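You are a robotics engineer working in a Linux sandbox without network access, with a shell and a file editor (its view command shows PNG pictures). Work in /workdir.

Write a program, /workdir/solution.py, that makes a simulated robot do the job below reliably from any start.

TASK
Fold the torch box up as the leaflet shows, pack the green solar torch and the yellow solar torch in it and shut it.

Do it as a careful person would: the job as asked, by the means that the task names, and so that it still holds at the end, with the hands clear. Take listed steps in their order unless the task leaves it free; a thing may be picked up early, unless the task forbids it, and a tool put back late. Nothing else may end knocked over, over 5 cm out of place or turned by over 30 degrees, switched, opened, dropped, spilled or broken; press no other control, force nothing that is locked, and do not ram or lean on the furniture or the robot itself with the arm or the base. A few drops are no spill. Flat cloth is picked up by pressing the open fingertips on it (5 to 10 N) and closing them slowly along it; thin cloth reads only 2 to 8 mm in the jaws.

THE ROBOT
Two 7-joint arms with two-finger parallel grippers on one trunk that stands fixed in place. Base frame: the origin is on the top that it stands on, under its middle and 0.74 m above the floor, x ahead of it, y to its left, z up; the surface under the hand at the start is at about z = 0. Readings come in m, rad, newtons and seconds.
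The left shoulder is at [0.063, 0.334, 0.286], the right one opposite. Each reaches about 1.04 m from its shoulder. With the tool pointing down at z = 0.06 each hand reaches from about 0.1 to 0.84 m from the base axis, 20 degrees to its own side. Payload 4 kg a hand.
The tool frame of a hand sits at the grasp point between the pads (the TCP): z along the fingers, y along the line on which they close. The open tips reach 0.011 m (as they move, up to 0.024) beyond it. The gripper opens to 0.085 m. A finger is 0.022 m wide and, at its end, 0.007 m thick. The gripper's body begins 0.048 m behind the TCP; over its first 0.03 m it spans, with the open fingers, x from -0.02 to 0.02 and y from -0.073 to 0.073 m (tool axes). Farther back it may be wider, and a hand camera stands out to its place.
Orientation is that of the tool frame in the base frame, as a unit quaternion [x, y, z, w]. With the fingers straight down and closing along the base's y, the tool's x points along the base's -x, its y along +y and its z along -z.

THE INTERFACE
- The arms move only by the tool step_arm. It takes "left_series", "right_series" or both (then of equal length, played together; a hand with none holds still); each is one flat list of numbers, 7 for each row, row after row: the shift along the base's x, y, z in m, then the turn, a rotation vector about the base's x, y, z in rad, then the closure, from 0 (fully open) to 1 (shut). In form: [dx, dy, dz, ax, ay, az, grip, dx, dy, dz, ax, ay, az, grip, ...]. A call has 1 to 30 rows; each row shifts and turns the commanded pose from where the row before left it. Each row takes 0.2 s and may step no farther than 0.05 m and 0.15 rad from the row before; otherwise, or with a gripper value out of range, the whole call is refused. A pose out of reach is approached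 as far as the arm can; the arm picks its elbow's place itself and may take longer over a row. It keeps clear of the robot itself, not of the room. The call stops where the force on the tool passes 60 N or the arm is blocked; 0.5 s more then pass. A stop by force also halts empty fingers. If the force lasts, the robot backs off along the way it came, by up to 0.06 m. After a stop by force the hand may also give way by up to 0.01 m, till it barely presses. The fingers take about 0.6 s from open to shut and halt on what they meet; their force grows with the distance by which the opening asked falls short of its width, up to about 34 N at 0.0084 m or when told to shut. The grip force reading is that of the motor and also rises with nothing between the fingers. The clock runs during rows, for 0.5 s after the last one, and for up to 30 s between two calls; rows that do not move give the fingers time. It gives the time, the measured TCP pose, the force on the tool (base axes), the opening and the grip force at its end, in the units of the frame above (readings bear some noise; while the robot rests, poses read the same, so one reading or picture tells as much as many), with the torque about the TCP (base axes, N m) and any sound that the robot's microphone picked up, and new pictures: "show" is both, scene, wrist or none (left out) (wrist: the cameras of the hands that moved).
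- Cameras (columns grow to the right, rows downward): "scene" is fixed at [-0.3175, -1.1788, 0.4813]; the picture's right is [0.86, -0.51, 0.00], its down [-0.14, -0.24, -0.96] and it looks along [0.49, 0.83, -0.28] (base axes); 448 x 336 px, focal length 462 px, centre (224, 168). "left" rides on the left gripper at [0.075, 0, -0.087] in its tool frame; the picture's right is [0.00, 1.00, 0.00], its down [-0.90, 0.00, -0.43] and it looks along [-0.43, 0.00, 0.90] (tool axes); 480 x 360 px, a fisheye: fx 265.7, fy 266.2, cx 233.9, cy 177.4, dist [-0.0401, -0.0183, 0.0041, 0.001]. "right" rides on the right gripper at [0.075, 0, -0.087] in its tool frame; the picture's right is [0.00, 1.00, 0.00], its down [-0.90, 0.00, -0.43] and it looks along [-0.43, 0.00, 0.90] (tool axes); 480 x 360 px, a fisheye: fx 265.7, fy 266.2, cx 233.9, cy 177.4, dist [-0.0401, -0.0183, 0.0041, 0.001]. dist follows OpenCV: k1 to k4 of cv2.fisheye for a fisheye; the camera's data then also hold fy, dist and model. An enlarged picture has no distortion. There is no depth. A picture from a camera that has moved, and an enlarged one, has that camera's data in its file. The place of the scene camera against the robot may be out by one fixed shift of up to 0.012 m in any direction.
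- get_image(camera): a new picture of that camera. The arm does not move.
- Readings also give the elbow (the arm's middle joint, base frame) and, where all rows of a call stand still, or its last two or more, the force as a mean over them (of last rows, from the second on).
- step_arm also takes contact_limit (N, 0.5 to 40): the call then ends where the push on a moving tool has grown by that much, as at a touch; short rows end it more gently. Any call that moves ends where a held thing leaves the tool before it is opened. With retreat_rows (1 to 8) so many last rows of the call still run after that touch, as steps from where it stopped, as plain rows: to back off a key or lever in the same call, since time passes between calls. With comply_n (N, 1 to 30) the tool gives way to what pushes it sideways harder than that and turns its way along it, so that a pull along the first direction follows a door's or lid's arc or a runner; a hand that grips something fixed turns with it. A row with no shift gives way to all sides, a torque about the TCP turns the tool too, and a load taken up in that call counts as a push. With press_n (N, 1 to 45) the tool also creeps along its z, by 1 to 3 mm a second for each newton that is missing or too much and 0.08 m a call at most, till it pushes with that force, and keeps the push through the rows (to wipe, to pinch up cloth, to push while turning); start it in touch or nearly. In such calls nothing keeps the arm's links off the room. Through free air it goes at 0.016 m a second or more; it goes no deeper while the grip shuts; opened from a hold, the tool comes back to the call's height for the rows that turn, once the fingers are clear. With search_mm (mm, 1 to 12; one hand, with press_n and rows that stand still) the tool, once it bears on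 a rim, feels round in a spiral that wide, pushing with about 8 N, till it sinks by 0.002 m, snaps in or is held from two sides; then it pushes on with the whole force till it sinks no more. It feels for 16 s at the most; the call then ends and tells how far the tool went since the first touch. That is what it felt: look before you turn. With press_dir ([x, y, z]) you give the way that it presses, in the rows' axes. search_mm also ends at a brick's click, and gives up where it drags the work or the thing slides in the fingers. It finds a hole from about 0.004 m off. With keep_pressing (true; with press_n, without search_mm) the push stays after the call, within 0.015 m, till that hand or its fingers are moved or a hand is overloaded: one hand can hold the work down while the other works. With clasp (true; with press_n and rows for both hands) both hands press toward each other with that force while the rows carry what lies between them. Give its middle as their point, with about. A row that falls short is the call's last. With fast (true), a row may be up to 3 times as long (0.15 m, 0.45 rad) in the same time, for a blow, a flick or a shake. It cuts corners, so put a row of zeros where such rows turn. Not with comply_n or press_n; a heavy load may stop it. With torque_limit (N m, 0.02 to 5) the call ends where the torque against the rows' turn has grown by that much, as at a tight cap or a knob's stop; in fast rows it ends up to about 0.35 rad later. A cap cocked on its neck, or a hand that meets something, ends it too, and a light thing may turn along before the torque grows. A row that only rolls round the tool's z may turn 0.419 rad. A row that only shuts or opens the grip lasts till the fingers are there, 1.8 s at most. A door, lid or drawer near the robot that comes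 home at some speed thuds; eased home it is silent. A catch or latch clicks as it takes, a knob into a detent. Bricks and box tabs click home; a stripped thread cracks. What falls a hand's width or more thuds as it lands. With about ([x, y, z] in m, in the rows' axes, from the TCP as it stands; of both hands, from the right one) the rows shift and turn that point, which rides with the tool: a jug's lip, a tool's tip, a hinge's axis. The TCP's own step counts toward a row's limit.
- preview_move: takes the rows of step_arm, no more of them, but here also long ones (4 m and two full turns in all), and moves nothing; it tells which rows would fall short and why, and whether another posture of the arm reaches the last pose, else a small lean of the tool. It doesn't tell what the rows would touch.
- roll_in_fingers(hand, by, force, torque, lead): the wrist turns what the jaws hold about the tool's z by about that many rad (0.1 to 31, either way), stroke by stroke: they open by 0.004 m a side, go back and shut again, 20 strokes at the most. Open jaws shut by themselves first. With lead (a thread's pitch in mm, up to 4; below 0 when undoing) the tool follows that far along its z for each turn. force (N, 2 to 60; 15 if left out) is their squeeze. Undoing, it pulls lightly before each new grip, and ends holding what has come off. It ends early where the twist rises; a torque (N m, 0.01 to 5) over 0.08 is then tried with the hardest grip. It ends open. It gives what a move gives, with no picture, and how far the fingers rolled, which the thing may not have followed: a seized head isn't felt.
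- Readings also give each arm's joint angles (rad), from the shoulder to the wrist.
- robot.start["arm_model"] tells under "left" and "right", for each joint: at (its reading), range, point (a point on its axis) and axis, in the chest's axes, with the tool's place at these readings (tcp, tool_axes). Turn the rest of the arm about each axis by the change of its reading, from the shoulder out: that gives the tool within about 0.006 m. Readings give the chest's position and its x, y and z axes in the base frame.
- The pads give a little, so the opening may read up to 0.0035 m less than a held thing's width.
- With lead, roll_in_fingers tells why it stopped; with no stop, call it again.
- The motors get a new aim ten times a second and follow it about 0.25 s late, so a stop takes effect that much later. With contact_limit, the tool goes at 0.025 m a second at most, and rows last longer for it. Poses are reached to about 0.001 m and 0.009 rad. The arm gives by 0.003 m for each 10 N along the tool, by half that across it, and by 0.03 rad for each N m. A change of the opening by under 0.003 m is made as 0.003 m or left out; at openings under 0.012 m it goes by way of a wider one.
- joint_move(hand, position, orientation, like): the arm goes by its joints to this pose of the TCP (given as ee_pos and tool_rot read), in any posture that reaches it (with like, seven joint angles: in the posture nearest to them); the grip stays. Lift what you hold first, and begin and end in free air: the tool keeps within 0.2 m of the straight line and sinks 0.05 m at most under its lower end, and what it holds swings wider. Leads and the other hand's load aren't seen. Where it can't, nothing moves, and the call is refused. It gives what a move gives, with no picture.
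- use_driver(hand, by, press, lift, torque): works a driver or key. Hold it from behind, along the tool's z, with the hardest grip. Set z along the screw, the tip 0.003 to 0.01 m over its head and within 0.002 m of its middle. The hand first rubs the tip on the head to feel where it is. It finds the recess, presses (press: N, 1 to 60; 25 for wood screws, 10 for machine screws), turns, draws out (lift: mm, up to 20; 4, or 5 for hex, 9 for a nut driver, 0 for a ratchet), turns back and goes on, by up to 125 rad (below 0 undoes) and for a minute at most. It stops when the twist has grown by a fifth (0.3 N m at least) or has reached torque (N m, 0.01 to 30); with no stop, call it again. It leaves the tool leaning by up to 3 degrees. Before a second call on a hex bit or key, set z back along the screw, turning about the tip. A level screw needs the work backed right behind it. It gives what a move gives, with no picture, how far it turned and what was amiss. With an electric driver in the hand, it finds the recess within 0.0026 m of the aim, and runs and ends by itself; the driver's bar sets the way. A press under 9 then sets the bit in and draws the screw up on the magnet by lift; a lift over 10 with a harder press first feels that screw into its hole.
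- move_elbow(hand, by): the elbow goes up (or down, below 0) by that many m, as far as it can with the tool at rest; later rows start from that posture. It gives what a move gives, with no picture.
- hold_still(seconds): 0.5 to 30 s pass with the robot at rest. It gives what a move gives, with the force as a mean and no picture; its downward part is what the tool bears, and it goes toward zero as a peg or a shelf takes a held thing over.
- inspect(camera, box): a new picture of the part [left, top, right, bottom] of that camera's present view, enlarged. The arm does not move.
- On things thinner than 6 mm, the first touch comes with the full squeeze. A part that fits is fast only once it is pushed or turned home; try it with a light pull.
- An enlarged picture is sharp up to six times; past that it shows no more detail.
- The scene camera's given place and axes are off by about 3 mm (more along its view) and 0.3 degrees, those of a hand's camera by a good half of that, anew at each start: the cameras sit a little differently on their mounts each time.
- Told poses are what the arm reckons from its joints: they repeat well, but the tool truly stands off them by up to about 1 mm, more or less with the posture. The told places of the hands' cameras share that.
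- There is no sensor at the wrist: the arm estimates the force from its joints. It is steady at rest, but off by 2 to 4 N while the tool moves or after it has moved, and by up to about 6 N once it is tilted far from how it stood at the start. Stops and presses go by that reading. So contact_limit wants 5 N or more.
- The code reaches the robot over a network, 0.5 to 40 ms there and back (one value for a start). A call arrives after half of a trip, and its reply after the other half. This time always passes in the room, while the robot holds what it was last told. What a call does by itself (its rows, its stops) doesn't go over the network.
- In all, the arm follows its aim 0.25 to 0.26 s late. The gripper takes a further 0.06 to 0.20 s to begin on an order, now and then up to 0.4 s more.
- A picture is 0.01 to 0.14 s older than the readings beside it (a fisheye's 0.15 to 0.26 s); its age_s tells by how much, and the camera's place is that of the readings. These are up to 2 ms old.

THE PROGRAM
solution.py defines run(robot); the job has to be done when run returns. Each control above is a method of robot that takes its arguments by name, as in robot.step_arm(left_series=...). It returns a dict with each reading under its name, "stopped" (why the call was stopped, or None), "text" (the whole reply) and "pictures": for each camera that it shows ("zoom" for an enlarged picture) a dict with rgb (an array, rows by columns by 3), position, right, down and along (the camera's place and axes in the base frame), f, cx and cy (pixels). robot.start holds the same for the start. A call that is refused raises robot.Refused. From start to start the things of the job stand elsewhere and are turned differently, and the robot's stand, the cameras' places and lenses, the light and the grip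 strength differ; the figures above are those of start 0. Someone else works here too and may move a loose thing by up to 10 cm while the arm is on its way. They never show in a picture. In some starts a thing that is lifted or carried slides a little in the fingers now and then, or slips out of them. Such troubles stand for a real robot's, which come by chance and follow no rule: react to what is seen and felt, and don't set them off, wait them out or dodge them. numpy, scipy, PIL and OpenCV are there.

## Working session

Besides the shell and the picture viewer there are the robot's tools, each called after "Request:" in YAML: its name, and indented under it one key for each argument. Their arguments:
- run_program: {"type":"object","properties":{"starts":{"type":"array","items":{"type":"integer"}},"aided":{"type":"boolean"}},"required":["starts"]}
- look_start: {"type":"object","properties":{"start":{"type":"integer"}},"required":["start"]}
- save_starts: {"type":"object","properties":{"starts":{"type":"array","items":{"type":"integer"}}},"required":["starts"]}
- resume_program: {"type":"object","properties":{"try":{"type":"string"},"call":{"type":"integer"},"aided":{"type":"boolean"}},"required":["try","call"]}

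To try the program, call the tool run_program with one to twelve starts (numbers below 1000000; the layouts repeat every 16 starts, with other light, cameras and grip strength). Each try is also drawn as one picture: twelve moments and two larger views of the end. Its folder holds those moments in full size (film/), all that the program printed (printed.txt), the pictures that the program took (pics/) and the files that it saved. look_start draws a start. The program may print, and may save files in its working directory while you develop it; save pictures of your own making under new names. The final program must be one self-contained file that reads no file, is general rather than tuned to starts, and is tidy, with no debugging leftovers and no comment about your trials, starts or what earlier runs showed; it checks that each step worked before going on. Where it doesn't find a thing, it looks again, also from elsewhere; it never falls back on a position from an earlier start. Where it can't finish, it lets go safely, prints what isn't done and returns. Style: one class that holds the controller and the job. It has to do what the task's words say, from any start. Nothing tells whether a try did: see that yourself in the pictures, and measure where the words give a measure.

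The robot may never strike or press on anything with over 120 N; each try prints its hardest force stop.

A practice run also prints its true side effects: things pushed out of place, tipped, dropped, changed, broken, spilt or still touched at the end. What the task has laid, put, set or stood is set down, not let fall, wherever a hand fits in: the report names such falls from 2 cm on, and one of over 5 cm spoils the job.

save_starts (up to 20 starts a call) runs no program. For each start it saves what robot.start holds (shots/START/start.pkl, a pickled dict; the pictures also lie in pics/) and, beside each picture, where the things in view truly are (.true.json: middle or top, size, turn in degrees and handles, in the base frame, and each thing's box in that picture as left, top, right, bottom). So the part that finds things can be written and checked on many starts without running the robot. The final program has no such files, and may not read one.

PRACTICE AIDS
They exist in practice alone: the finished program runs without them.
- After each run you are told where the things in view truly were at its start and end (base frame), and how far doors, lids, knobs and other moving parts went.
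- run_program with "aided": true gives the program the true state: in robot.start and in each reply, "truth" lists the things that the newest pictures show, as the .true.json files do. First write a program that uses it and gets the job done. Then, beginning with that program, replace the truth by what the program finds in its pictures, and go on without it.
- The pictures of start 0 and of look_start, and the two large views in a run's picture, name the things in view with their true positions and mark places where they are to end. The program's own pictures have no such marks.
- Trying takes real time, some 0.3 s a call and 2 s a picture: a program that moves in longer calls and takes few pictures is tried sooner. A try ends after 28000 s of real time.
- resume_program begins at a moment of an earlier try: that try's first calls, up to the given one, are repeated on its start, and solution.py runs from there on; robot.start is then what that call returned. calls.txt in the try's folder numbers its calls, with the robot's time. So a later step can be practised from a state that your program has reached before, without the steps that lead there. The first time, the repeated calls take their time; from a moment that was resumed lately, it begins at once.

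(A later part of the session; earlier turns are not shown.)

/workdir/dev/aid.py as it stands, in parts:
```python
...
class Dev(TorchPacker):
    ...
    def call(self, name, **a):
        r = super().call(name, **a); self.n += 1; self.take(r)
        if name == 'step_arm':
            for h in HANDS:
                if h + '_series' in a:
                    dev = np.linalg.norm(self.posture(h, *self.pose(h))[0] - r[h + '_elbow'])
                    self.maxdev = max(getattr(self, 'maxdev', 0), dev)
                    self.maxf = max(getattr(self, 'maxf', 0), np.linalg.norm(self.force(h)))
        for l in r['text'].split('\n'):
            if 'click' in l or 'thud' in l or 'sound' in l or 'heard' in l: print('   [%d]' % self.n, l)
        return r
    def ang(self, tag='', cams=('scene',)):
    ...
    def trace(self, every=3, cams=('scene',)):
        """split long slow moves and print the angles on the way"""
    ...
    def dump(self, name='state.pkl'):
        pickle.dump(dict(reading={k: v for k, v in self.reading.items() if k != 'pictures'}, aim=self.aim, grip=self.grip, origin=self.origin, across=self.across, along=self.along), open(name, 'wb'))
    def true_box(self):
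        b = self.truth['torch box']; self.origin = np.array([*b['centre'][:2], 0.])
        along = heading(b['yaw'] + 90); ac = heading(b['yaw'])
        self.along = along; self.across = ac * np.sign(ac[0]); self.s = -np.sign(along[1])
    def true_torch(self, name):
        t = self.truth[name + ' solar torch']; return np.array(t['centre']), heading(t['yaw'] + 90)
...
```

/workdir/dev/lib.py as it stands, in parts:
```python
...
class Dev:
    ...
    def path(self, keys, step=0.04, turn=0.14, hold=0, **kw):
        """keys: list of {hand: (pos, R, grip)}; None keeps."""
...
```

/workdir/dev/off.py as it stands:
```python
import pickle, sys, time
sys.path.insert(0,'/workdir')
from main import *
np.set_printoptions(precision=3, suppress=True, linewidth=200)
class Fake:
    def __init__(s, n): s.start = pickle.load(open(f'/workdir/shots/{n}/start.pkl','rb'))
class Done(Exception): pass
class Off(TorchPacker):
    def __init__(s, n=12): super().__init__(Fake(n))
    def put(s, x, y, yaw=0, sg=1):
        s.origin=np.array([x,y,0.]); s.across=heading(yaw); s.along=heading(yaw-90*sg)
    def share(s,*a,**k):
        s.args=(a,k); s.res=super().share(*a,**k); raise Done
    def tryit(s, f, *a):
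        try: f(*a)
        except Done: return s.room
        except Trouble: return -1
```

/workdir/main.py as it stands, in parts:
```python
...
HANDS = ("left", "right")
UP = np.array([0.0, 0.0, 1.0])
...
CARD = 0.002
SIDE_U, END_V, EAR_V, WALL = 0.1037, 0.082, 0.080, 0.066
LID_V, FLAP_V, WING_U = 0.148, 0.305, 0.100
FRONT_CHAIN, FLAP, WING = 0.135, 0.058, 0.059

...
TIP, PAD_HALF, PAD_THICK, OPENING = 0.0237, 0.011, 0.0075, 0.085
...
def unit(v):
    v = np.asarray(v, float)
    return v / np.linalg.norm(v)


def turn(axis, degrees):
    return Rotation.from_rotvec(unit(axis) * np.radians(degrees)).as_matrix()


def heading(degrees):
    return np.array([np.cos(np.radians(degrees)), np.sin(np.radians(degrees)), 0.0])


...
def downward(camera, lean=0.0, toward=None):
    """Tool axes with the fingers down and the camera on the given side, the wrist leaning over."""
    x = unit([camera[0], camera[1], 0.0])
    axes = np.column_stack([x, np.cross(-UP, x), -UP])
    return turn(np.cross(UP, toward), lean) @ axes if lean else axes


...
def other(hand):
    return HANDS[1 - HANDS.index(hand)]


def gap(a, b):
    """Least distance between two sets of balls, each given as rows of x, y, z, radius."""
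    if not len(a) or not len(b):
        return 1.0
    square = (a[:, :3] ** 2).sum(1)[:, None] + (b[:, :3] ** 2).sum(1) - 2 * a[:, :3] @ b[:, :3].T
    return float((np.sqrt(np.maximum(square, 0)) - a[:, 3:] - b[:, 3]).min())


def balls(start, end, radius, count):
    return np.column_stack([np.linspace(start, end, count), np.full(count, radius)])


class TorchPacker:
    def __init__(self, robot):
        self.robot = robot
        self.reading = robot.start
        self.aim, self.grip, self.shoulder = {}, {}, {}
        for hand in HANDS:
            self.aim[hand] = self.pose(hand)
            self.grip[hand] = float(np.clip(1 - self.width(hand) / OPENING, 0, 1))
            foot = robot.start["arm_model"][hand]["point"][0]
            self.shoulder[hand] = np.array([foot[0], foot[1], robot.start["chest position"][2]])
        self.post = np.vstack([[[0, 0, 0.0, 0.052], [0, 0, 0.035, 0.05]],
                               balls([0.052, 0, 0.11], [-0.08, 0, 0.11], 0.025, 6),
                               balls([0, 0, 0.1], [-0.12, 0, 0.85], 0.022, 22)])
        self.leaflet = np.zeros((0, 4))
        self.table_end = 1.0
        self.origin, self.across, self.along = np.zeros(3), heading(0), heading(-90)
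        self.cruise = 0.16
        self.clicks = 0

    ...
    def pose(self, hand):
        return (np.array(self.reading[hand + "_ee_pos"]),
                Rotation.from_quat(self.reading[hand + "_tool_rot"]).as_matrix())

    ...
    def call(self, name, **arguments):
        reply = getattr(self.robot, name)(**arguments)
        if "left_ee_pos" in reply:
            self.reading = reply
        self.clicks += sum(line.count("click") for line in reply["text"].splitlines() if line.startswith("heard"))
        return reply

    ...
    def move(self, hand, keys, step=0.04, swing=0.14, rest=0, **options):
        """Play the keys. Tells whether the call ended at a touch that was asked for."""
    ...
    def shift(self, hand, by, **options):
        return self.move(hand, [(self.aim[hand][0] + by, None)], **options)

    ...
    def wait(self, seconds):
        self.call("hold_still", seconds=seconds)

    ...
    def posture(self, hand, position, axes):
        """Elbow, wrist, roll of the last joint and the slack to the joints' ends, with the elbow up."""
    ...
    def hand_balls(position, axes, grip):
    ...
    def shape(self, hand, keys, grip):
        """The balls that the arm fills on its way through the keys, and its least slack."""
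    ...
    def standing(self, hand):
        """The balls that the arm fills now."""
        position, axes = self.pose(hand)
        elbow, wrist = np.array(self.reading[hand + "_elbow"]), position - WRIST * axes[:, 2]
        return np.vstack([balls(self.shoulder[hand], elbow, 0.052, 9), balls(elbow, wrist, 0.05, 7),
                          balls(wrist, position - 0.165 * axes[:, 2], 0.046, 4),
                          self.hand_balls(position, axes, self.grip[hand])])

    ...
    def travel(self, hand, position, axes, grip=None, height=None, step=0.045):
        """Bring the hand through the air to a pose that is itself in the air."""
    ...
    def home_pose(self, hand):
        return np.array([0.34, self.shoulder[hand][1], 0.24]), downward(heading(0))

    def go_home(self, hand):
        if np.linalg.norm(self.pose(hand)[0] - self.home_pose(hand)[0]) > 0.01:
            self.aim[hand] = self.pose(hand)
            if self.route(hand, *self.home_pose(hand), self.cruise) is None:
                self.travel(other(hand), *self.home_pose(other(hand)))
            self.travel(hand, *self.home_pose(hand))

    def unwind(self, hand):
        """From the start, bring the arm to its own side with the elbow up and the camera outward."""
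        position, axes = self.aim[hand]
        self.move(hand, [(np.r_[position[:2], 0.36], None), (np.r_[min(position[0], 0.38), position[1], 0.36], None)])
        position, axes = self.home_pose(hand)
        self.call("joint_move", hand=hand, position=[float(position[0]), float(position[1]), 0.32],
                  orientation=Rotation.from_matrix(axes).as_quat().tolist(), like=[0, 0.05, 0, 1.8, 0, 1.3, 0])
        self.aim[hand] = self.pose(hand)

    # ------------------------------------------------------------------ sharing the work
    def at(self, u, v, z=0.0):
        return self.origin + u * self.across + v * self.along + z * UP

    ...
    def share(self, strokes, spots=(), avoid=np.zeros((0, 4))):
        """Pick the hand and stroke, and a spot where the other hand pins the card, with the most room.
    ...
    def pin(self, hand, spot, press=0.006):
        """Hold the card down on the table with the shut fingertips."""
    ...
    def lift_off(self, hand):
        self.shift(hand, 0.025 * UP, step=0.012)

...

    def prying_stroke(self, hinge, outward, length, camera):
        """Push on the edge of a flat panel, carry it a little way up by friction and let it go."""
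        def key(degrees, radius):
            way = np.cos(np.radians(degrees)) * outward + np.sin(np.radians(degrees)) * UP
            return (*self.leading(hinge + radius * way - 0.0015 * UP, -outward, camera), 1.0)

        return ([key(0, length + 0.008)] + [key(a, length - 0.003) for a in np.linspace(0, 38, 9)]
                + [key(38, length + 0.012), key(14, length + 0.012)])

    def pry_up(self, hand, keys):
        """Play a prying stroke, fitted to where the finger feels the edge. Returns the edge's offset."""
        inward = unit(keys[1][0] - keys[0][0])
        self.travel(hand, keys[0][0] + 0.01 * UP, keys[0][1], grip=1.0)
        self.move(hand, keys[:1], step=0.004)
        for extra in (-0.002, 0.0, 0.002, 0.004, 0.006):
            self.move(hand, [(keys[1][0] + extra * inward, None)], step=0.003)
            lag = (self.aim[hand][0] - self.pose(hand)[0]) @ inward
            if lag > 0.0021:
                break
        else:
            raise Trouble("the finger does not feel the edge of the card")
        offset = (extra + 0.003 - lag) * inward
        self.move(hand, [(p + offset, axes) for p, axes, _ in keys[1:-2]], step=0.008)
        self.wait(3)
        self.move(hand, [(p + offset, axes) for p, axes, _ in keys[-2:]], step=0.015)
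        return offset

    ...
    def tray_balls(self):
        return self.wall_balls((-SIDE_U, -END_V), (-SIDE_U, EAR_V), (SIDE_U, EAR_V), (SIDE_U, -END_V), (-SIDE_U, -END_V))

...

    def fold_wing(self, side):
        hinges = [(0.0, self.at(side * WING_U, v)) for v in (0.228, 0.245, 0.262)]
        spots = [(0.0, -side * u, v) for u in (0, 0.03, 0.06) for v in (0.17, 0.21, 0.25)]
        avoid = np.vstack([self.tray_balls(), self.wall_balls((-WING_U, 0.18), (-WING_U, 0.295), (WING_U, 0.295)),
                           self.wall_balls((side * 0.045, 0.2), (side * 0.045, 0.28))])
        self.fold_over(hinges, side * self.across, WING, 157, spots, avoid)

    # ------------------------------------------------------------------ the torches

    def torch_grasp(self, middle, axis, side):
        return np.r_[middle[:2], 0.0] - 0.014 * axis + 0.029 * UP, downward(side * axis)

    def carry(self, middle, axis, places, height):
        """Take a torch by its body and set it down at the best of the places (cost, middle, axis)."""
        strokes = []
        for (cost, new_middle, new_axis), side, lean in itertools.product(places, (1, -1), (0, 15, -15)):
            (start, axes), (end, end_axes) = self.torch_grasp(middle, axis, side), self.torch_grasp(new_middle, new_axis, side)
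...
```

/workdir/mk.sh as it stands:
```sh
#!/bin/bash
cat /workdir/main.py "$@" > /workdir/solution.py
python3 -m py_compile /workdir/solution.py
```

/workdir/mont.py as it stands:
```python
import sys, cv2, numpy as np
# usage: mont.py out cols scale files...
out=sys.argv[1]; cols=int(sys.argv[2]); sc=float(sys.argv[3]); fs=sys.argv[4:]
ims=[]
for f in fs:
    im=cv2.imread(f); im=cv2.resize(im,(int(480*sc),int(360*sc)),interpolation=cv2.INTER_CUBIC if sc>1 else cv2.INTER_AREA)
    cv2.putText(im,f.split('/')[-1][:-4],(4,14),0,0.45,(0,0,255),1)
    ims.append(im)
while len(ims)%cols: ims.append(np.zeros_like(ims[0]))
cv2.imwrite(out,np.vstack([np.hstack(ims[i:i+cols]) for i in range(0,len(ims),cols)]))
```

```bash
cd /workdir && python3 - <<'EOF'
s=open('main.py').read()
s=s.replace("""        offset = (extra + 0.003 - lag) * inward
        self.move(hand, [(p + offset, axes) for p, axes, _ in keys[1:-2]], step=0.008)
""","""        offset = max(extra + 0.003 - lag, -0.0005) * inward
        self.move(hand, [(keys[1][0] + offset, None), (keys[1][0] + offset + 0.002 * UP, None)], step=0.001)
        self.move(hand, [(p + offset, axes) for p, axes, _ in keys[2:-2]], step=0.008)
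""")
s=s.replace("""    # ------------------------------------------------------------------ the torches
""","""    def lid_point(self, u, back, lid, reach):
        \"\"\"A point on the outer face of the lid, for given angles of the back wall and the lid.\"\"\"
        def way(degrees):
            return np.cos(np.radians(degrees)) * self.along + np.sin(np.radians(degrees)) * UP
        return (self.at(u, END_V, CARD / 2) + WALL * way(back) + reach * way(back + lid)
                + CARD / 2 * way(back + lid - 90))

    def lid_key(self, u, side, back, lid, reach, lean, under=0.0):
        axes = downward(side * self.along, lean, self.along)
        return self.lid_point(u, back, lid, reach) - axes @ [-side * PAD_HALF, 0, TIP - under], axes, 1.0

    def lid_balls(self, back, lid):
        rim = [(-WING_U, 0.05), (-WING_U, LID), (WING_U, LID), (WING_U, 0.05)]
        inward = unit(self.lid_point(0, back, lid + 90, 1.0) - self.lid_point(0, back, lid + 90, 0.0))
        return np.vstack([balls(self.lid_point(a[0], back, lid, a[1]) + depth * inward,
                                self.lid_point(b[0], back, lid, b[1]) + depth * inward, 0.004, 10)
                          for a, b in zip(rim, rim[1:]) for depth in (0.0, FLAP)])

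    def raise_back_wall(self):
        strokes = []
        for u, side, lean in itertools.product((0, 0.03, -0.03), (1, -1), (30, 20)):
            pry = self.prying_stroke(self.at(u, END_V), self.along, WALL + LID + 0.001, side * self.along)
            lift = [self.lid_key(u, side, 2, 0, LID + 0.012, 0), self.lid_key(u, side, 6, 2, LID + 0.006, lean, 0.02)]
            lift += [self.lid_key(u, side, back, min(back / 3, 10), LID, lean, 0.022) for back in range(12, 80 - lean, 7)]
            lift += [self.lid_key(u, side, back, lid, LID - 0.022, part * lean) for back, lid, part in
                     ((82 - lean, 10, 1), (72, 11, 1), (81, 12, 0.7), (90, 13, 0.4), (90, 20, 0.2))]
            strokes.append((0.05 * abs(u) + 0.0005 * (30 - lean), 1.0, pry[:3] + lift, (pry, lift)))
        spots = [(0.0, u, v) for u in (0, -0.04, 0.04) for v in (-0.01, -0.03, -0.05)]
        avoid = np.vstack([self.tray_balls(), self.lid_balls(90, 20)])
        hand, _, (pry, lift), spot = self.share(strokes, spots, avoid)
        self.pin(other(hand), spot)
        offset = self.pry_up(hand, pry)
        lift = [(p + offset, axes) for p, axes, _ in lift]
        self.move(hand, lift, step=0.015, swing=0.1)
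        self.wait(7)
        self.move(hand, lift[:-7:-1], step=0.025)
        self.shift(hand, 0.03 * self.along)
        self.shift(hand, 0.06 * UP)
        self.lift_off(other(hand))

    def shut_lid(self):
        strokes = []
        for u, side, lean in itertools.product((0, 0.03, -0.03), (1, -1), (30, 20)):
            keys = [self.lid_key(u, side, 38, 4, LID + 0.005, lean, 0.022)]
            keys += [self.lid_key(u, side, back, 10, LID, lean, 0.022) for back in range(43, 80 - lean, 7)]
            keys += [self.lid_key(u, side, back, lid, LID - 0.022, part * lean) for back, lid, part in
                     ((82 - lean, 10, 1), (72, 11, 1), (81, 12, 0.7), (90, 13, 0.4), (90, 20, 0.2))]
            keys += [self.lid_key(u, side, 90, lid, LID - 0.022, 0) for lid in np.linspace(26, 90, 17)]
            strokes.append((0.05 * abs(u) + 0.0005 * (30 - lean), 1.0, keys, None))
        hand, keys, _, _ = self.share(strokes)
        self.go_home(other(hand))
        self.travel(hand, keys[0][0] + 0.02 * self.along, keys[0][1], grip=1.0, height=0.26)
        self.move(hand, keys, step=0.012, swing=0.1)
        self.wait(7)
        self.shift(hand, 0.03 * UP, step=0.003)

    # ------------------------------------------------------------------ the torches
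""")
s=s.replace("FRONT_CHAIN, FLAP, WING = 0.135, 0.058, 0.059","FRONT_CHAIN, LID, FLAP, WING = 0.135, 0.157, 0.058, 0.059")
open('main.py','w').write(s)
EOF
cat > /tmp/c.py <<'EOF'
import sys; sys.path.insert(0,'/workdir/dev')
from off import *
o=Off(); o.table_end=0.41
for x in (0.22,0.25,0.28):
  for y in (0.0,0.06,0.115,0.17):
    o.put(x,y)
    out=[]
    for f in (o.raise_back_wall,o.shut_lid):
        r=o.tryit(f); out.append('%.3f %s lean %.0f'%(r,o.res[0],np.degrees(np.arccos(-min(k[1][2,2] for k in o.res[1]) if 0 else -max(k[1][2,2] for k in o.res[1])))) if r>0 else 'no')
    print(x,y,out)
EOF
python3 /tmp/c.py
```

```text
0.22 0.0 ['no', '0.003 right lean 30']
0.22 0.06 ['no', '0.013 left lean 20']
0.22 0.115 ['no', '0.027 left lean 20']
0.22 0.17 ['no', '0.032 right lean 20']
0.25 0.0 ['no', '0.027 right lean 30']
0.25 0.06 ['no', '0.025 right lean 20']
0.25 0.115 ['no', '0.034 right lean 20']
0.25 0.17 ['no', '0.032 right lean 20']
0.28 0.0 ['0.011 right lean 30', '0.030 right lean 30']
0.28 0.06 ['0.019 right lean 30', '0.039 right lean 30']
0.28 0.115 ['0.009 right lean 30', '0.039 right lean 30']
0.28 0.17 ['0.018 right lean 20', '0.049 right lean 30']
```

```bash
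cd /workdir && cat >> dev/off.py <<'EOF'
def why(o):
    (a,k)=o.args; strokes=a[0]; spots=a[1] if len(a)>1 else (); avoid=a[2] if len(a)>2 else np.zeros((0,4))
    for hand in HANDS:
        res=[]
        for cost,grip,keys,tag in strokes:
            res.append((o.shape(hand,keys,grip)[1],keys,grip))
        res.sort(key=lambda r:-r[0]); sl,keys,grip=res[0]
        print(hand,'stroke slack %.3f'%sl,'per key',np.array([o.shape(hand,[kk],grip)[1] for kk in keys]).round(3))
        filled=o.shape(hand,keys,grip)[0]; out=[]
        leans = [(0, UP)] + [(25, turn(UP, way) @ o.across) for way in range(0, 360, 45)]
        for (cost,u,v),camera,(i,lean) in itertools.product(spots,range(0,360,90),enumerate(leans)):
            axes = downward(turn(UP, camera) @ o.across, *lean)
            point = o.at(u, v, CARD + abs(axes[2, :2]) @ [PAD_HALF, PAD_THICK]) - TIP * axes[:, 2]
            f,s=o.shape(other(hand),[(point, axes), (point + 0.1 * UP, axes)],1.0)
            t=(s,gap(o.hand_balls(point,axes,1.0),avoid)+0.015,gap(f,filled))
            out.append((min(t),np.round(t,3),u,v,camera,i))
        for r in sorted(out,key=lambda r:-r[0])[:3]: print('   pin',r[1:])
EOF
cat > /tmp/c.py <<'EOF'
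import sys; sys.path.insert(0,'/workdir/dev')
from off import *
o=Off(); o.table_end=0.41
o.put(0.25,0.115); o.tryit(o.raise_back_wall); why(o)
EOF
python3 /tmp/c.py
```

```text
left stroke slack 0.051 per key [0.075 0.08  0.082 0.074 0.056 0.056 0.053 0.052 0.051 0.051 0.052 0.053 0.055 0.058 0.072 0.087 0.096]
   pin (array([ 0.069, -0.005, -0.068]), -0.04, -0.01, 0, 6)
   pin (array([ 0.069, -0.005, -0.068]), -0.04, -0.01, 90, 6)
   pin (array([ 0.034, -0.005, -0.068]), -0.04, -0.01, 180, 6)
right stroke slack -0.020 per key [ 0.012  0.017  0.021  0.012 -0.02  -0.013 -0.001  0.015  0.032  0.048  0.065  0.072  0.064  0.054  0.04   0.029  0.024]
   pin (array([0.029, 0.031, 0.04 ]), -0.04, -0.01, 90, 2)
   pin (array([0.066, 0.027, 0.041]), 0, -0.01, 90, 2)
   pin (array([0.076, 0.024, 0.024]), -0.04, -0.05, 90, 1)
```

```bash
cd /workdir && python3 - <<'EOF'
s=open('main.py').read()
a=s.index("    def lid_key("); b=s.index("    def lid_balls(")
s=s[:a]+'''    def lid_strokes(self):
        """Ways to come under the end of the lid, stand the back wall up with it and lay the lid down."""
        for u, side, lean, sway in itertools.product((0, 0.04, -0.04, 0.07), (1, -1), (30, 15), (0, 15)):
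            def key(back, lid, reach, part, under=0.0):
                axes = turn(np.cross(UP, self.across), sway * part) @ downward(side * self.along, lean * part, self.along)
                return self.lid_point(u, back, lid, reach) - axes @ [-side * PAD_HALF, 0, TIP - under], axes, 1.0

            pry = self.prying_stroke(self.at(u, END_V), self.along, WALL + LID + 0.001, side * self.along, 27)
            under = [key(2, 0, LID + 0.012, 0), key(6, 2, LID + 0.006, 0.5, 0.02)]
            under += [key(back, min(back / 3, 10), LID, 1, 0.022) for back in (12, 19, 26, 33)]
            upright = [key(back, 10, LID, 1, 0.022) for back in np.linspace(40, 78 - lean, 4)]
            upright += [key(back, lid, LID - 0.022, part) for back, lid, part in
                        ((82 - lean, 10, 1), (72, 11, 1), (81, 12, 0.7), (90, 13, 0.4), (90, 20, 0.2))]
            down = [key(90, lid, LID - 0.022, 0) for lid in np.linspace(26, 90, 17)]
            yield 0.05 * abs(u) + 0.0005 * (30 - lean) + 0.0003 * sway, pry, under, upright, down

'''+s[b:]
a=s.index("    def raise_back_wall("); b=s.index("    # ------------------------------------------------------------------ the torches")
s=s[:a]+'''    def raise_back_wall(self):
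        strokes = [(cost, 1.0, pry[:3] + under + upright, (pry, under + upright))
                   for cost, pry, under, upright, _ in self.lid_strokes()]
        spots = [(0.0, u, v) for u in (0, -0.04, 0.04) for v in (-0.01, -0.03, -0.05)]
        hand, _, (pry, lift), spot = self.share(strokes, spots, np.vstack([self.tray_balls(), self.lid_balls(90, 20)]))
        self.pin(other(hand), spot)
        offset = self.pry_up(hand, pry)
        lift = [(p + offset, axes) for p, axes, _ in lift]
        self.move(hand, lift, step=0.015, swing=0.1)
        self.wait(7)
        self.move(hand, lift[:-11:-1], step=0.025)
        self.shift(hand, 0.03 * self.along)
        self.shift(hand, 0.1 * UP)
        self.lift_off(other(hand))

    def shut_lid(self):
        hand, keys, _, _ = self.share([(cost, 1.0, under[-1:] + upright + down, None)
                                       for cost, _, under, upright, down in self.lid_strokes()])
        self.go_home(other(hand))
        self.travel(hand, keys[0][0] + 0.01 * self.along, keys[0][1], grip=1.0)
        self.move(hand, keys, step=0.012, swing=0.1)
        self.wait(7)
        self.shift(hand, 0.03 * UP, step=0.003)

'''+s[b:]
s=s.replace("def prying_stroke(self, hinge, outward, length, camera):","def prying_stroke(self, hinge, outward, length, camera, angle=38):")
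s=s.replace("for a in np.linspace(0, 38, 9)]\n                + [key(38, length + 0.012), key(14, length + 0.012)])","for a in np.linspace(0, angle, 9)]\n                + [key(angle, length + 0.012), key(0.37 * angle, length + 0.012)])")
open('main.py','w').write(s)
EOF
cat > /tmp/c.py <<'EOF'
import sys; sys.path.insert(0,'/workdir/dev')
from off import *
o=Off(); o.table_end=0.41
for x in (0.22,0.25,0.28):
  for y in (0.0,0.06,0.115,0.17):
    o.put(x,y)
    out=[]
    for f in (o.raise_back_wall,o.shut_lid):
        r=o.tryit(f); out.append('%.3f %s lean %.0f u %.2f'%(r,o.res[0],np.degrees(np.arccos(-max(k[1][2,2] for k in o.res[1]))),o.res[1][-1][0][0]-x) if r>0 else 'no')
    print(x,y,out)
EOF
python3 /tmp/c.py
```

```text
0.22 0.0 ['no', '0.032 right lean 30 u 0.07']
0.22 0.06 ['0.000 right lean 30 u 0.07', '0.049 right lean 33 u 0.04']
0.22 0.115 ['0.020 right lean 33 u 0.07', '0.049 right lean 33 u 0.04']
0.22 0.17 ['0.022 right lean 33 u 0.07', '0.030 right lean 30 u 0.07']
0.25 0.0 ['0.021 right lean 30 u 0.07', '0.032 right lean 30 u 0.04']
0.25 0.06 ['0.029 right lean 30 u 0.07', '0.045 right lean 30 u 0.07']
0.25 0.115 ['0.029 right lean 33 u 0.07', '0.045 right lean 30 u 0.07']
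0.25 0.17 ['0.027 right lean 33 u 0.07', '0.030 right lean 30 u 0.04']
0.28 0.0 ['0.031 right lean 30 u 0.07', '0.032 right lean 30 u 0.04']
0.28 0.06 ['0.029 right lean 30 u 0.04', '0.045 right lean 30 u 0.04']
0.28 0.115 ['0.031 right lean 30 u 0.07', '0.045 right lean 30 u 0.04']
0.28 0.17 ['0.031 right lean 30 u 0.07', '0.055 right lean 30 u 0.04']
```

```bash
cd /workdir && cat > dev/t5.py <<'EOF'
def run(robot):
    j = Dev(robot, 235); j.true_box(); j.table_end = 0.41
    try:
        j.ang('start'); j.true_box()
        j.fold_wing(1); j.ang('wing+'); j.true_box()
        j.trace(3)
        j.raise_back_wall(); j.cruise = 0.27; j.ang('back'); j.true_box()
        for h in HANDS: j.go_home(h)
        j.ang('home')
    except Trouble as e:
        print('TROUBLE', e); j.ang('trouble'); j.dump()
EOF
./mk.sh dev/aid.py dev/t5.py
```

```text
(no output)
```

Request:
resume_program:
  try: "runs/032_start12"
  call: 235
  aided: true

```text
start 12: the program ran to its end; ended at 595 s after 44 calls; force stops 0; side effects: twin box is still touched; twin box lid is still touched; picture: runs/034_start12/film.png
truly, at the start (base frame, m): torch box middle [0.244, -0.089, 0.001], turned 166.0 degrees; green solar torch middle [0.254, -0.553, 0.024], turned 120.0 degrees; torch box inside top [0.244, -0.091, 0.002], turned 166.0 degrees; yellow solar torch middle [0.245, 0.199, 0.024], turned 86.0 degrees; torch box left front ear middle [0.403, -0.016, 0.001], turned to -0.0 degrees (shut 90.0, open 0.0); torch box left side middle [0.377, -0.122, 0.001], turned to -0.0 degrees (shut 90.0, open 0.0); torch box front wall middle [0.272, 0.023, 0.001], turned to -0.0 degrees (shut 90.0, open 0.0); torch box wall top middle [0.28, 0.057, 0.001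], turned to -0.0 degrees (shut 90.0, open 0.0); solar lid middle [0.167, -0.95, 0.005], turned 90.0 degrees; torch box inner wall middle [0.288, 0.091, 0.001], turned to -0.0 degrees (shut 90.0, open 0.0); torch box left back ear middle [0.351, -0.228, 0.001], turned to 0.0 degrees (shut 90.0, open 0.0); torch box back wall middle [0.217, -0.201, 0.001], turned to -0.0 degrees (shut 90.0, open 0.0); mirror cone middle [0.037, -0.95, 0.009], turned 90.0 degrees; torch box right front ear middle [0.138, 0.049, 0.001], turned to -0.0 degrees (shut 90.0, open 0.0); torch box right side middle [0.112, -0.057, 0.001], turned to -0.0 degrees (shut 90.0, open 0.0); torch box left lid wing middle [0.312, -0.344, 0.001], turned to 0.0 degrees (shut 90.0, open 0.0)
truly, at the end (base frame, m): green solar torch middle [0.254, -0.553, 0.024], turned 120.0 degrees; yellow solar torch middle [0.193, -0.7, 0.024], turned 90.0 degrees; torch box inner wall middle [0.249, 0.191, 0.034], turned to 87.3 degrees (shut 90.0, open 0.0); torch box left lid wing middle [0.348, 0.068, 0.141], turned to 92.3 degrees (shut 90.0, open 0.0); torch box lid flap middle [0.249, 0.086, 0.207], turned to 102.2 degrees (shut 90.0, open 0.0); torch box lid middle [0.249, 0.042, 0.143], turned to 19.4 degrees (shut 90.0, open 0.0); torch box right back ear middle [0.174, 0.034, 0.034], turned to 89.3 degrees (shut 90.0, open 0.0); torch box back wall middle [0.249, 0.028, 0.034], turned to 83.6 degrees (shut 90.0, open 0.0); torch box left side middle [0.352, 0.114, 0.034], turned to 90.0 degrees (shut 90.0, open 0.0); torch box right lid wing middle [0.15, 0.068, 0.141], turned to 93.0 degrees (shut 90.0, open 0.0)
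truly, parts that move: torch box left front ear turns from 90 (shut) to 0 (open) degrees: -0 at the start, -0 to 89.6 on the way, 89.6 at the end; torch box left side turns from 90 (shut) to 0 (open) degrees: -0 at the start, -0 to 90.1 on the way, 90 at the end; torch box front wall turns from 90 (shut) to 0 (open) degrees: -0 at the start, -0 to -0 on the way, -0 at the end; torch box wall top turns from 90 (shut) to 0 (open) degrees: -0 at the start, -0 to 92.3 on the way, 92.2 at the end; torch box inner wall turns from 90 (shut) to 0 (open) degrees: -0 at the start, -0 to 87.3 on the way, 87.3 at the end; torch box left back ear turns from 90 (shut) to 0 (open) degrees: 0 at the start, 0 to 89.4 on the way, 89.4 at the end; torch box back wall turns from 90 (shut) to 0 (open) degrees: -0 at the start, -0.1 to 83.6 on the way, 83.6 at the end; torch box right front ear turns from 90 (shut) to 0 (open) degrees: -0 at the start, -0 to 89.6 on the way, 89.6 at the end
#236 start: iw=87 lbe=87 lfe=90 ls=90 lf=103 rbe=85 rfe=90 rlw=93 rs=90 wt=92 box=(0.249, 0.114, 180.0, 0) | t=512 room 0.000 elb 0.00 F 0
#252 wing+: llw=92 rbe=84 box=(0.249, 0.113, 180.0, 0) | t=550 room 0.035 elb 0.22 F 19
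#263     3 F=[ 1. -5. -2.] w=0.0: bw=3 lid=9 
#265     6 F=[-0. -4. -2.] w=0.0: bw=9 lid=15 box=(0.249, 0.114, 180.0, 0) 
#267     9 F=[-1. -4. -1.] w=0.0: bw=12 lid=21 
#271     3 F=[ 0. -2. -3.] w=0.0: bw=5 lid=14 lf=102 box=(0.249, 0.114, -180.0, 0) 
#273     6 F=[-0. -2. -2.] w=0.0: bw=24 lid=23 rbe=85 
#275     9 F=[ 1. -2. -2.] w=0.0: bw=36 rbe=86 rs=89 
#277     12 F=[ 0. -1. -2.] w=0.0: bw=65 lbe=89 lid=21 rbe=88 
TROUBLE the right hand fell short of its aim
#279 trouble: bw=84 lid=19 rbe=89 | t=595 room 0.029 elb 0.29 F 15
```

```bash
cd /workdir && cat > /tmp/c.py <<'EOF'
import sys; sys.path.insert(0,'/workdir/dev')
from off import *
o=Off(); o.table_end=0.39
S=pickle.load(open('runs/034_start12/state.pkl','rb')); o.reading=S['reading']
print(o.reading['text'][:300])
for h in HANDS:
    o.aim[h]=o.pose(h); o.grip[h]=1.0
    print(h,o.pose(h)[0],o.pose(h)[1][:,0],o.pose(h)[1][:,2],o.reading[h+'_elbow'],o.posture(h,*o.pose(h)), o.reading[h+'_joint angles'])
print(gap(o.standing('left'),o.standing('right')))
st=pickle.load(open('shots/12/start.pkl','rb')); print(st['arm_model']['right']['range'])
EOF
python3 /tmp/c.py; python3 mont.py a.png 2 1.3 runs/034_start12/film/11*.png runs/034_start12/film/09*.png
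```

```text
time: 594.9
left_ee_pos: [0.2163, 0.1315, 0.0267]
left_tool_rot: [0.693, 0.687, -0.218, -0.001]
left_ft_force: [1.4, 1.6, 14.9]
left_ft_torque: [-0.01, 0.29, 0.25]
left_grip_width: 0.0
left_grasp_force: 33.6
left_joint angles: [0.363, 0.653, -0.045, 2.436, -1.047, 0.44, -0.929]
left_elbow: [0.2999, 
left [0.216 0.132 0.027] [-0.039  0.953 -0.301] [-0.304 -0.298 -0.905] [0.2999, 0.2438, 0.62] (array([0.295, 0.23 , 0.621]), array([0.31 , 0.224, 0.307]), np.float64(1.9634223017380679), np.float64(0.029665319432872317)) [0.363, 0.653, -0.045, 2.436, -1.047, 0.44, -0.929]
right [0.322 0.038 0.22 ] [-0.025 -0.972 -0.235] [-0.122  0.236 -0.964] [0.349, -0.341, 0.5918] (array([ 0.167, -0.225,  0.679]), array([ 0.36 , -0.035,  0.518]), np.float64(-2.358457898886581), np.float64(0.04915421011134189)) [3.06, -0.773, 1.726, 1.77, 0.641, 1.091, -3.047]
0.09466277033916273
[[-3.05433, 3.05433], [-2.19911, 2.19911], [-3.05433, 3.05433], [0.03491, 2.53073], [-3.05433, 3.05433], [-2.04204, 2.04204], [-3.05433, 3.05433]]
```

View /workdir/a.png

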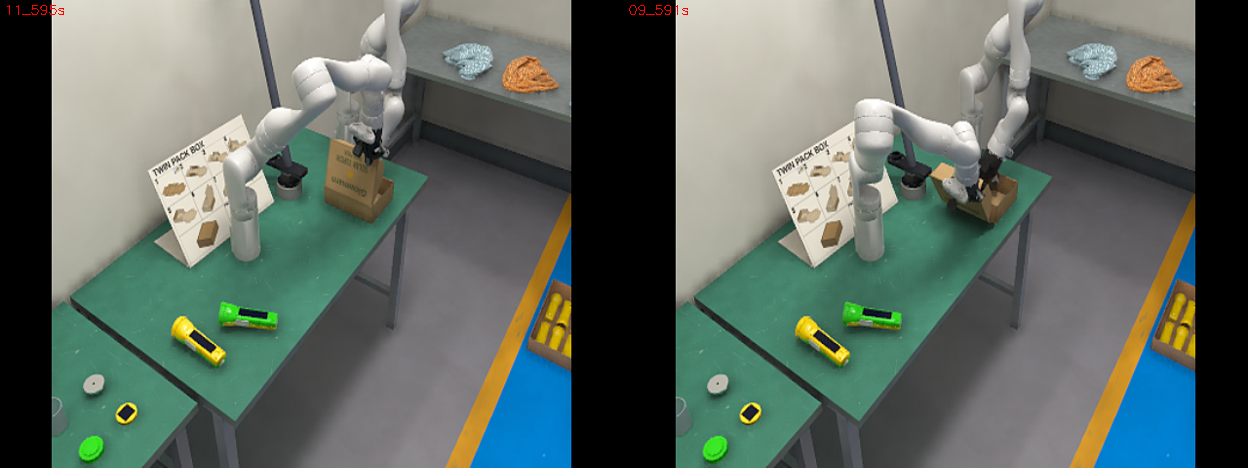

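```bash
cd /workdir && python3 - <<'EOF'
s=open('main.py').read()
s=s.replace("""            self.aim[hand] = self.pose(hand)
            self.move(hand, [(position, axes)], step=0.02)
""","""            self.aim[hand] = self.pose(hand)
            self.move(hand, [(position, axes)], step=0.02)
        if np.linalg.norm(self.posture(hand, position, axes)[0] - self.reading[hand + "_elbow"]) > 0.04:
            self.call("move_elbow", hand=hand, by=0.3)
""")
s=s.replace("""            self.travel(hand, *self.home_pose(hand))

""","""            self.travel(hand, *self.home_pose(hand))
        if abs(self.reading[hand + "_joint angles"][2]) > 0.5:
            self.straighten(hand, *self.home_pose(hand))

    def straighten(self, hand, position, axes):
        self.call("joint_move", hand=hand, position=[float(x) for x in position],
                  orientation=Rotation.from_matrix(axes).as_quat().tolist(), like=[0, 0.05, 0, 1.8, 0, 1.3, 0])
        self.aim[hand] = self.pose(hand)

""")
s=s.replace("""        self.call("joint_move", hand=hand, position=[float(position[0]), float(position[1]), 0.32],
                  orientation=Rotation.from_matrix(axes).as_quat().tolist(), like=[0, 0.05, 0, 1.8, 0, 1.3, 0])
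        self.aim[hand] = self.pose(hand)
""","""        self.straighten(hand, np.r_[position[:2], 0.32], axes)
""")
open('main.py','w').write(s)
s=open('dev/aid.py').read()
s=s.replace("        for l in r['text'].split('\\n'):","""        if getattr(self, 'jv', 0) and name in ('move_elbow', 'joint_move'):
            h = a['hand']; print('   [%d]' % self.n, name, h, np.round(before, 1), '->', np.round(r[h + '_joint angles'], 1), 'dt %.1f' % (r['time'] - t0), 'off %.4f' % np.linalg.norm(self.pose(h)[0] - self.aim[h][0]), r['stopped'])
        for l in r['text'].split('\\n'):""")
s=s.replace("        r = super().call(name, **a);","        before = self.reading.get(a.get('hand', '') + '_joint angles'); t0 = self.reading['time']\n        r = super().call(name, **a);")
open('dev/aid.py','w').write(s)
EOF
cat > dev/t5.py <<'EOF'
def run(robot):
    j = Dev(robot, 252); j.true_box(); j.table_end = 0.41; j.jv = 1
    try:
        for h in HANDS: j.go_home(h)
        j.ang('start'); j.true_box()
        j.raise_back_wall(); j.cruise = 0.27; j.ang('back'); j.true_box()
        for h in HANDS: j.go_home(h)
        j.ang('home')
        for name, v, d in (('green', -0.019, 1), ('yellow', 0.044, -1)):
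            m, a = j.true_torch(name)
            j.carry(m, a, [(0, j.at(0, v, 0.002), d * j.across)], 0.27); j.ang(name); print(j.true_torch(name)); j.true_box()
        for h in HANDS: j.go_home(h)
        j.ang('home')
        j.trace(3)
        j.shut_lid(); j.ang('shut')
        j.wait(5); j.ang('after')
        for h in HANDS: j.go_home(h)
        j.ang('home')
    except Trouble as e:
        print('TROUBLE', e); j.ang('trouble'); j.dump()
EOF
./mk.sh dev/aid.py dev/t5.py; cat > /tmp/c.py <<'EOF'
import sys; sys.path.insert(0,'/workdir/dev')
from off import *
o=Off(); o.table_end=0.41
o.put(0.25,0.115)
for m,a,v,d in (((0.254,-0.553,0.024),210,-0.019,1),((0.193,-0.7,0.024),180,0.044,-1)):
  for dd in (d,-d):
    r=o.tryit(o.carry,np.array(m),heading(a),[(0,o.at(0,v,0.002),dd*o.across)],0.27); print(dd,r,o.res[0],[k[1][:,[0,2]].T.round(2).tolist() for k in o.res[1]])
EOF
python3 /tmp/c.py
```

```text
1 0.060166637335570095 right [[[-0.87, -0.5, 0.0], [0.0, 0.0, -1.0]], [[1.0, 0.0, 0.0], [0.0, 0.0, -1.0]]]
-1 0.060166637335570095 right [[[0.87, 0.5, 0.0], [0.0, 0.0, -1.0]], [[1.0, 0.0, 0.0], [0.0, 0.0, -1.0]]]
-1 0.12986556852944697 right [[[1.0, -0.0, 0.0], [0.0, 0.0, -1.0]], [[1.0, 0.0, 0.0], [0.0, 0.0, -1.0]]]
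1 0.09010293814171913 right [[[-1.0, 0.0, 0.0], [0.0, 0.0, -1.0]], [[1.0, 0.0, 0.0], [0.0, 0.0, -1.0]]]
```

Request:
resume_program:
  try: "runs/034_start12"
  call: 252
  aided: true

```text
start 12: the program ran to its end; ended at 737 s after 82 calls; force stops 0; side effects: none; picture: runs/035_start12/film.png
truly, at the start (base frame, m): torch box middle [0.244, -0.089, 0.001], turned 166.0 degrees; green solar torch middle [0.254, -0.553, 0.024], turned 120.0 degrees; torch box inside top [0.244, -0.091, 0.002], turned 166.0 degrees; yellow solar torch middle [0.245, 0.199, 0.024], turned 86.0 degrees; torch box left front ear middle [0.403, -0.016, 0.001], turned to -0.0 degrees (shut 90.0, open 0.0); torch box left side middle [0.377, -0.122, 0.001], turned to -0.0 degrees (shut 90.0, open 0.0); torch box front wall middle [0.272, 0.023, 0.001], turned to -0.0 degrees (shut 90.0, open 0.0); torch box wall top middle [0.28, 0.057, 0.001], turned to -0.0 degrees (shut 90.0, open 0.0); solar lid middle [0.167, -0.95, 0.005], turned 90.0 degrees; torch box inner wall middle [0.288, 0.091, 0.001], turned to -0.0 degrees (shut 90.0, open 0.0); torch box left back ear middle [0.351, -0.228, 0.001], turned to 0.0 degrees (shut 90.0, open 0.0); torch box back wall middle [0.217, -0.201, 0.001], turned to -0.0 degrees (shut 90.0, open 0.0); mirror cone middle [0.037, -0.95, 0.009], turned 90.0 degrees; torch box right front ear middle [0.138, 0.049, 0.001], turned to -0.0 degrees (shut 90.0, open 0.0); torch box right side middle [0.112, -0.057, 0.001], turned to -0.0 degrees (shut 90.0, open 0.0); torch box left lid wing middle [0.312, -0.344, 0.001], turned to 0.0 degrees (shut 90.0, open 0.0)
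truly, at the end (base frame, m): torch box middle [0.242, 0.133, 0.001], turned -178.0 degrees; green solar torch middle [0.247, 0.149, 0.026], turned -88.0 degrees; torch box inside top [0.242, 0.131, 0.002], turned -178.0 degrees; yellow solar torch middle [0.242, 0.087, 0.026], turned 92.0 degrees; torch box wall top middle [0.238, 0.213, 0.067], turned to 92.1 degrees (shut 90.0, open 0.0); torch box front wall middle [0.238, 0.215, 0.034], turned to 89.6 degrees (shut 90.0, open 0.0); torch box inner wall middle [0.239, 0.21, 0.034], turned to 87.2 degrees (shut 90.0, open 0.0); torch box lid flap middle [0.251, -0.082, 0.167], turned to 104.1 degrees (shut 90.0, open 0.0); torch box left side middle [0.345, 0.137, 0.034], turned to 90.0 degrees (shut 90.0, open 0.0); torch box left lid wing middle [0.348, -0.036, 0.114], turned to 92.2 degrees (shut 90.0, open 0.0); torch box lid middle [0.25, -0.057, 0.094], turned to 18.7 degrees (shut 90.0, open 0.0); torch box left back ear middle [0.319, 0.055, 0.034], turned to 88.4 degrees (shut 90.0, open 0.0); torch box right side middle [0.138, 0.128, 0.034], turned to 89.4 degrees (shut 90.0, open 0.0); torch box right lid wing middle [0.151, -0.045, 0.114], turned to 92.9 degrees (shut 90.0, open 0.0); torch box right back ear middle [0.171, 0.048, 0.034], turned to 86.8 degrees (shut 90.0, open 0.0); torch box back wall middle [0.247, 0.022, 0.018], turned to 30.7 degrees (shut 90.0, open 0.0)
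truly, parts that move: torch box left front ear turns from 90 (shut) to 0 (open) degrees: -0 at the start, -0 to -0 on the way, -0 at the end; torch box left side turns from 90 (shut) to 0 (open) degrees: -0 at the start, -0 to 90 on the way, 90 at the end; torch box front wall turns from 90 (shut) to 0 (open) degrees: -0 at the start, -0 to 89.6 on the way, 89.6 at the end; torch box wall top turns from 90 (shut) to 0 (open) degrees: -0 at the start, -0 to 92.2 on the way, 92.1 at the end; torch box inner wall turns from 90 (shut) to 0 (open) degrees: -0 at the start, -0 to 87.2 on the way, 87.2 at the end; torch box left back ear turns from 90 (shut) to 0 (open) degrees: 0 at the start, 0 to 88.7 on the way, 88.4 at the end; torch box back wall turns from 90 (shut) to 0 (open) degrees: -0 at the start, -0.1 to 90.4 on the way, 30.7 at the end; torch box right front ear turns from 90 (shut) to 0 (open) degrees: -0 at the start, -0 to 89.6 on the way, 89.6 at the end
   [256] move_elbow right [ 1.9 -0.7  1.3  2.1  0.7  1.3 -0.9] -> [ 1.6 -0.2  1.5  2.1  0.2  1.1 -0.2] dt 2.2 off 0.0010 None
   [257] joint_move right [ 1.6 -0.2  1.5  2.1  0.2  1.1 -0.2] -> [-0.3  0.  -0.3  2.1  0.   1.  -0. ] dt 5.4 off 0.0005 None
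#258 start: fw=90 iw=87 lbe=87 llw=92 ls=90 lf=103 rbe=84 rfe=90 rlw=93 rs=90 wt=92 box=(0.249, 0.113, 180.0, 0) | t=568 room 0.000 elb 0.27 F 2
#276 back: bw=35 lbe=89 lid=7 lf=102 rbe=87 rs=89 box=(0.248, 0.115, -180.0, 0) | t=616 room 0.029 elb 0.17 F 13
   [279] move_elbow right [-1.2  0.5 -1.7  2.1  0.5  1.2 -0.7] -> [-1.2  0.2 -1.4  2.1  0.2  1.1 -0.2] dt 1.8 off 0.0007 None
   [280] joint_move right [-1.2  0.2 -1.4  2.1  0.2  1.1 -0.2] -> [-0.4  0.  -0.4  2.1  0.   1.  -0. ] dt 3.4 off 0.0005 None
#281 home:  | t=632 room 0.029 elb 0.21 F 3
   [288] move_elbow right [ 0.8  0.9 -0.7  1.7  0.8  0.9 -1.8] -> [ 1.   0.8 -0.3  1.7  0.3  0.7 -1.5] dt 1.8 off 0.0004 None
#292 green: box=(0.248, 0.116, -180.0, 0) | t=659 room 0.060 elb 0.15 F 5
(array([0.252, 0.135, 0.026]), array([1., 0., 0.]))
   [295] move_elbow right [-0.8  0.6  0.6  2.  -0.5  0.7  1.7] -> [-0.8  0.6  0.5  2.  -0.4  0.7  1.6] dt 1.0 off 0.0007 None
   [301] move_elbow right [ 0.8  0.7 -0.5  1.8  0.5  0.7 -1.5] -> [ 1.1  0.7  0.   1.8 -0.   0.6 -1.1] dt 1.9 off 0.0013 None
#305 yellow:  | t=691 room 0.130 elb 0.09 F 4
(array([0.246, 0.071, 0.026]), array([-1.,  0.,  0.]))
#307 home:  | t=695 room 0.130 elb 0.00 F 2
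#310     3 F=[ 1. -5.  0.] w=0.0: bw=28 lbe=88 lid=15 lf=113 box=(0.242, 0.132, -178.0, 0) 
#312     6 F=[ 0. -4.  0.] w=0.0: bw=26 lid=32 
#314     9 F=[-1. -1. -2.] w=0.0: bw=31 lid=19 lf=104 box=(0.242, 0.133, -178.0, 0) 
#316     12 F=[ 1. -0. -1.] w=0.0:  
#318     15 F=[-1.  1. -1.] w=0.0:  
#320     18 F=[ 0.  0. -0.] w=0.0:  
#322     21 F=[-1.  1.  0.] w=0.0:  
#324     24 F=[-0.  0. -0.] w=0.0:  
#326     27 F=[-0.  1.  1.] w=0.0:  
#329 shut:  | t=723 room 0.044 elb 0.02 F 5
#331 after:  | t=729 room 0.044 elb 0.00 F 0
   [333] joint_move right [ 0.6 -0.   0.7  2.1  0.   1.   0. ] -> [-0.2  0.  -0.2  2.1  0.   1.  -0. ] dt 3.2 off 0.0008 None
#334 home:  | t=737 room 0.044 elb 0.00 F 1
```

```bash
cd /workdir && sed -i 's/hand, keys, _, _ = self.share(\[(cost, 1.0, under\[-1:\] + upright + down, None)/hand, keys, _, _ = self.share([(cost, 1.0, under[2:] + upright + down, None)/' main.py && cat > dev/t5.py <<'EOF'
def run(robot):
    j = Dev(robot, 307); j.true_box(); j.table_end = 0.41; j.jv = 1; j.cruise = 0.27
    try:
        j.ang('start'); j.true_box()
        j.trace(3)
        j.shut_lid(); j.ang('shut')
        j.wait(5); j.ang('after')
        for h in HANDS: j.go_home(h)
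        j.ang('home')
    except Trouble as e:
        print('TROUBLE', e); j.ang('trouble'); j.dump()
EOF
./mk.sh dev/aid.py dev/t5.py; cat > /tmp/c.py <<'EOF'
import sys; sys.path.insert(0,'/workdir/dev')
from off import *
o=Off(); o.table_end=0.41
o.put(0.248,0.116); print(o.tryit(o.shut_lid), o.res[0], o.res[1][0])
EOF
python3 /tmp/c.py
```

```text
0.05495980582296495 right (array([ 0.287, -0.192,  0.053]), array([[ 0.129,  0.966, -0.224],
       [ 0.866,  0.   ,  0.5  ],
       [ 0.483, -0.259, -0.837]]), 1.0)
```

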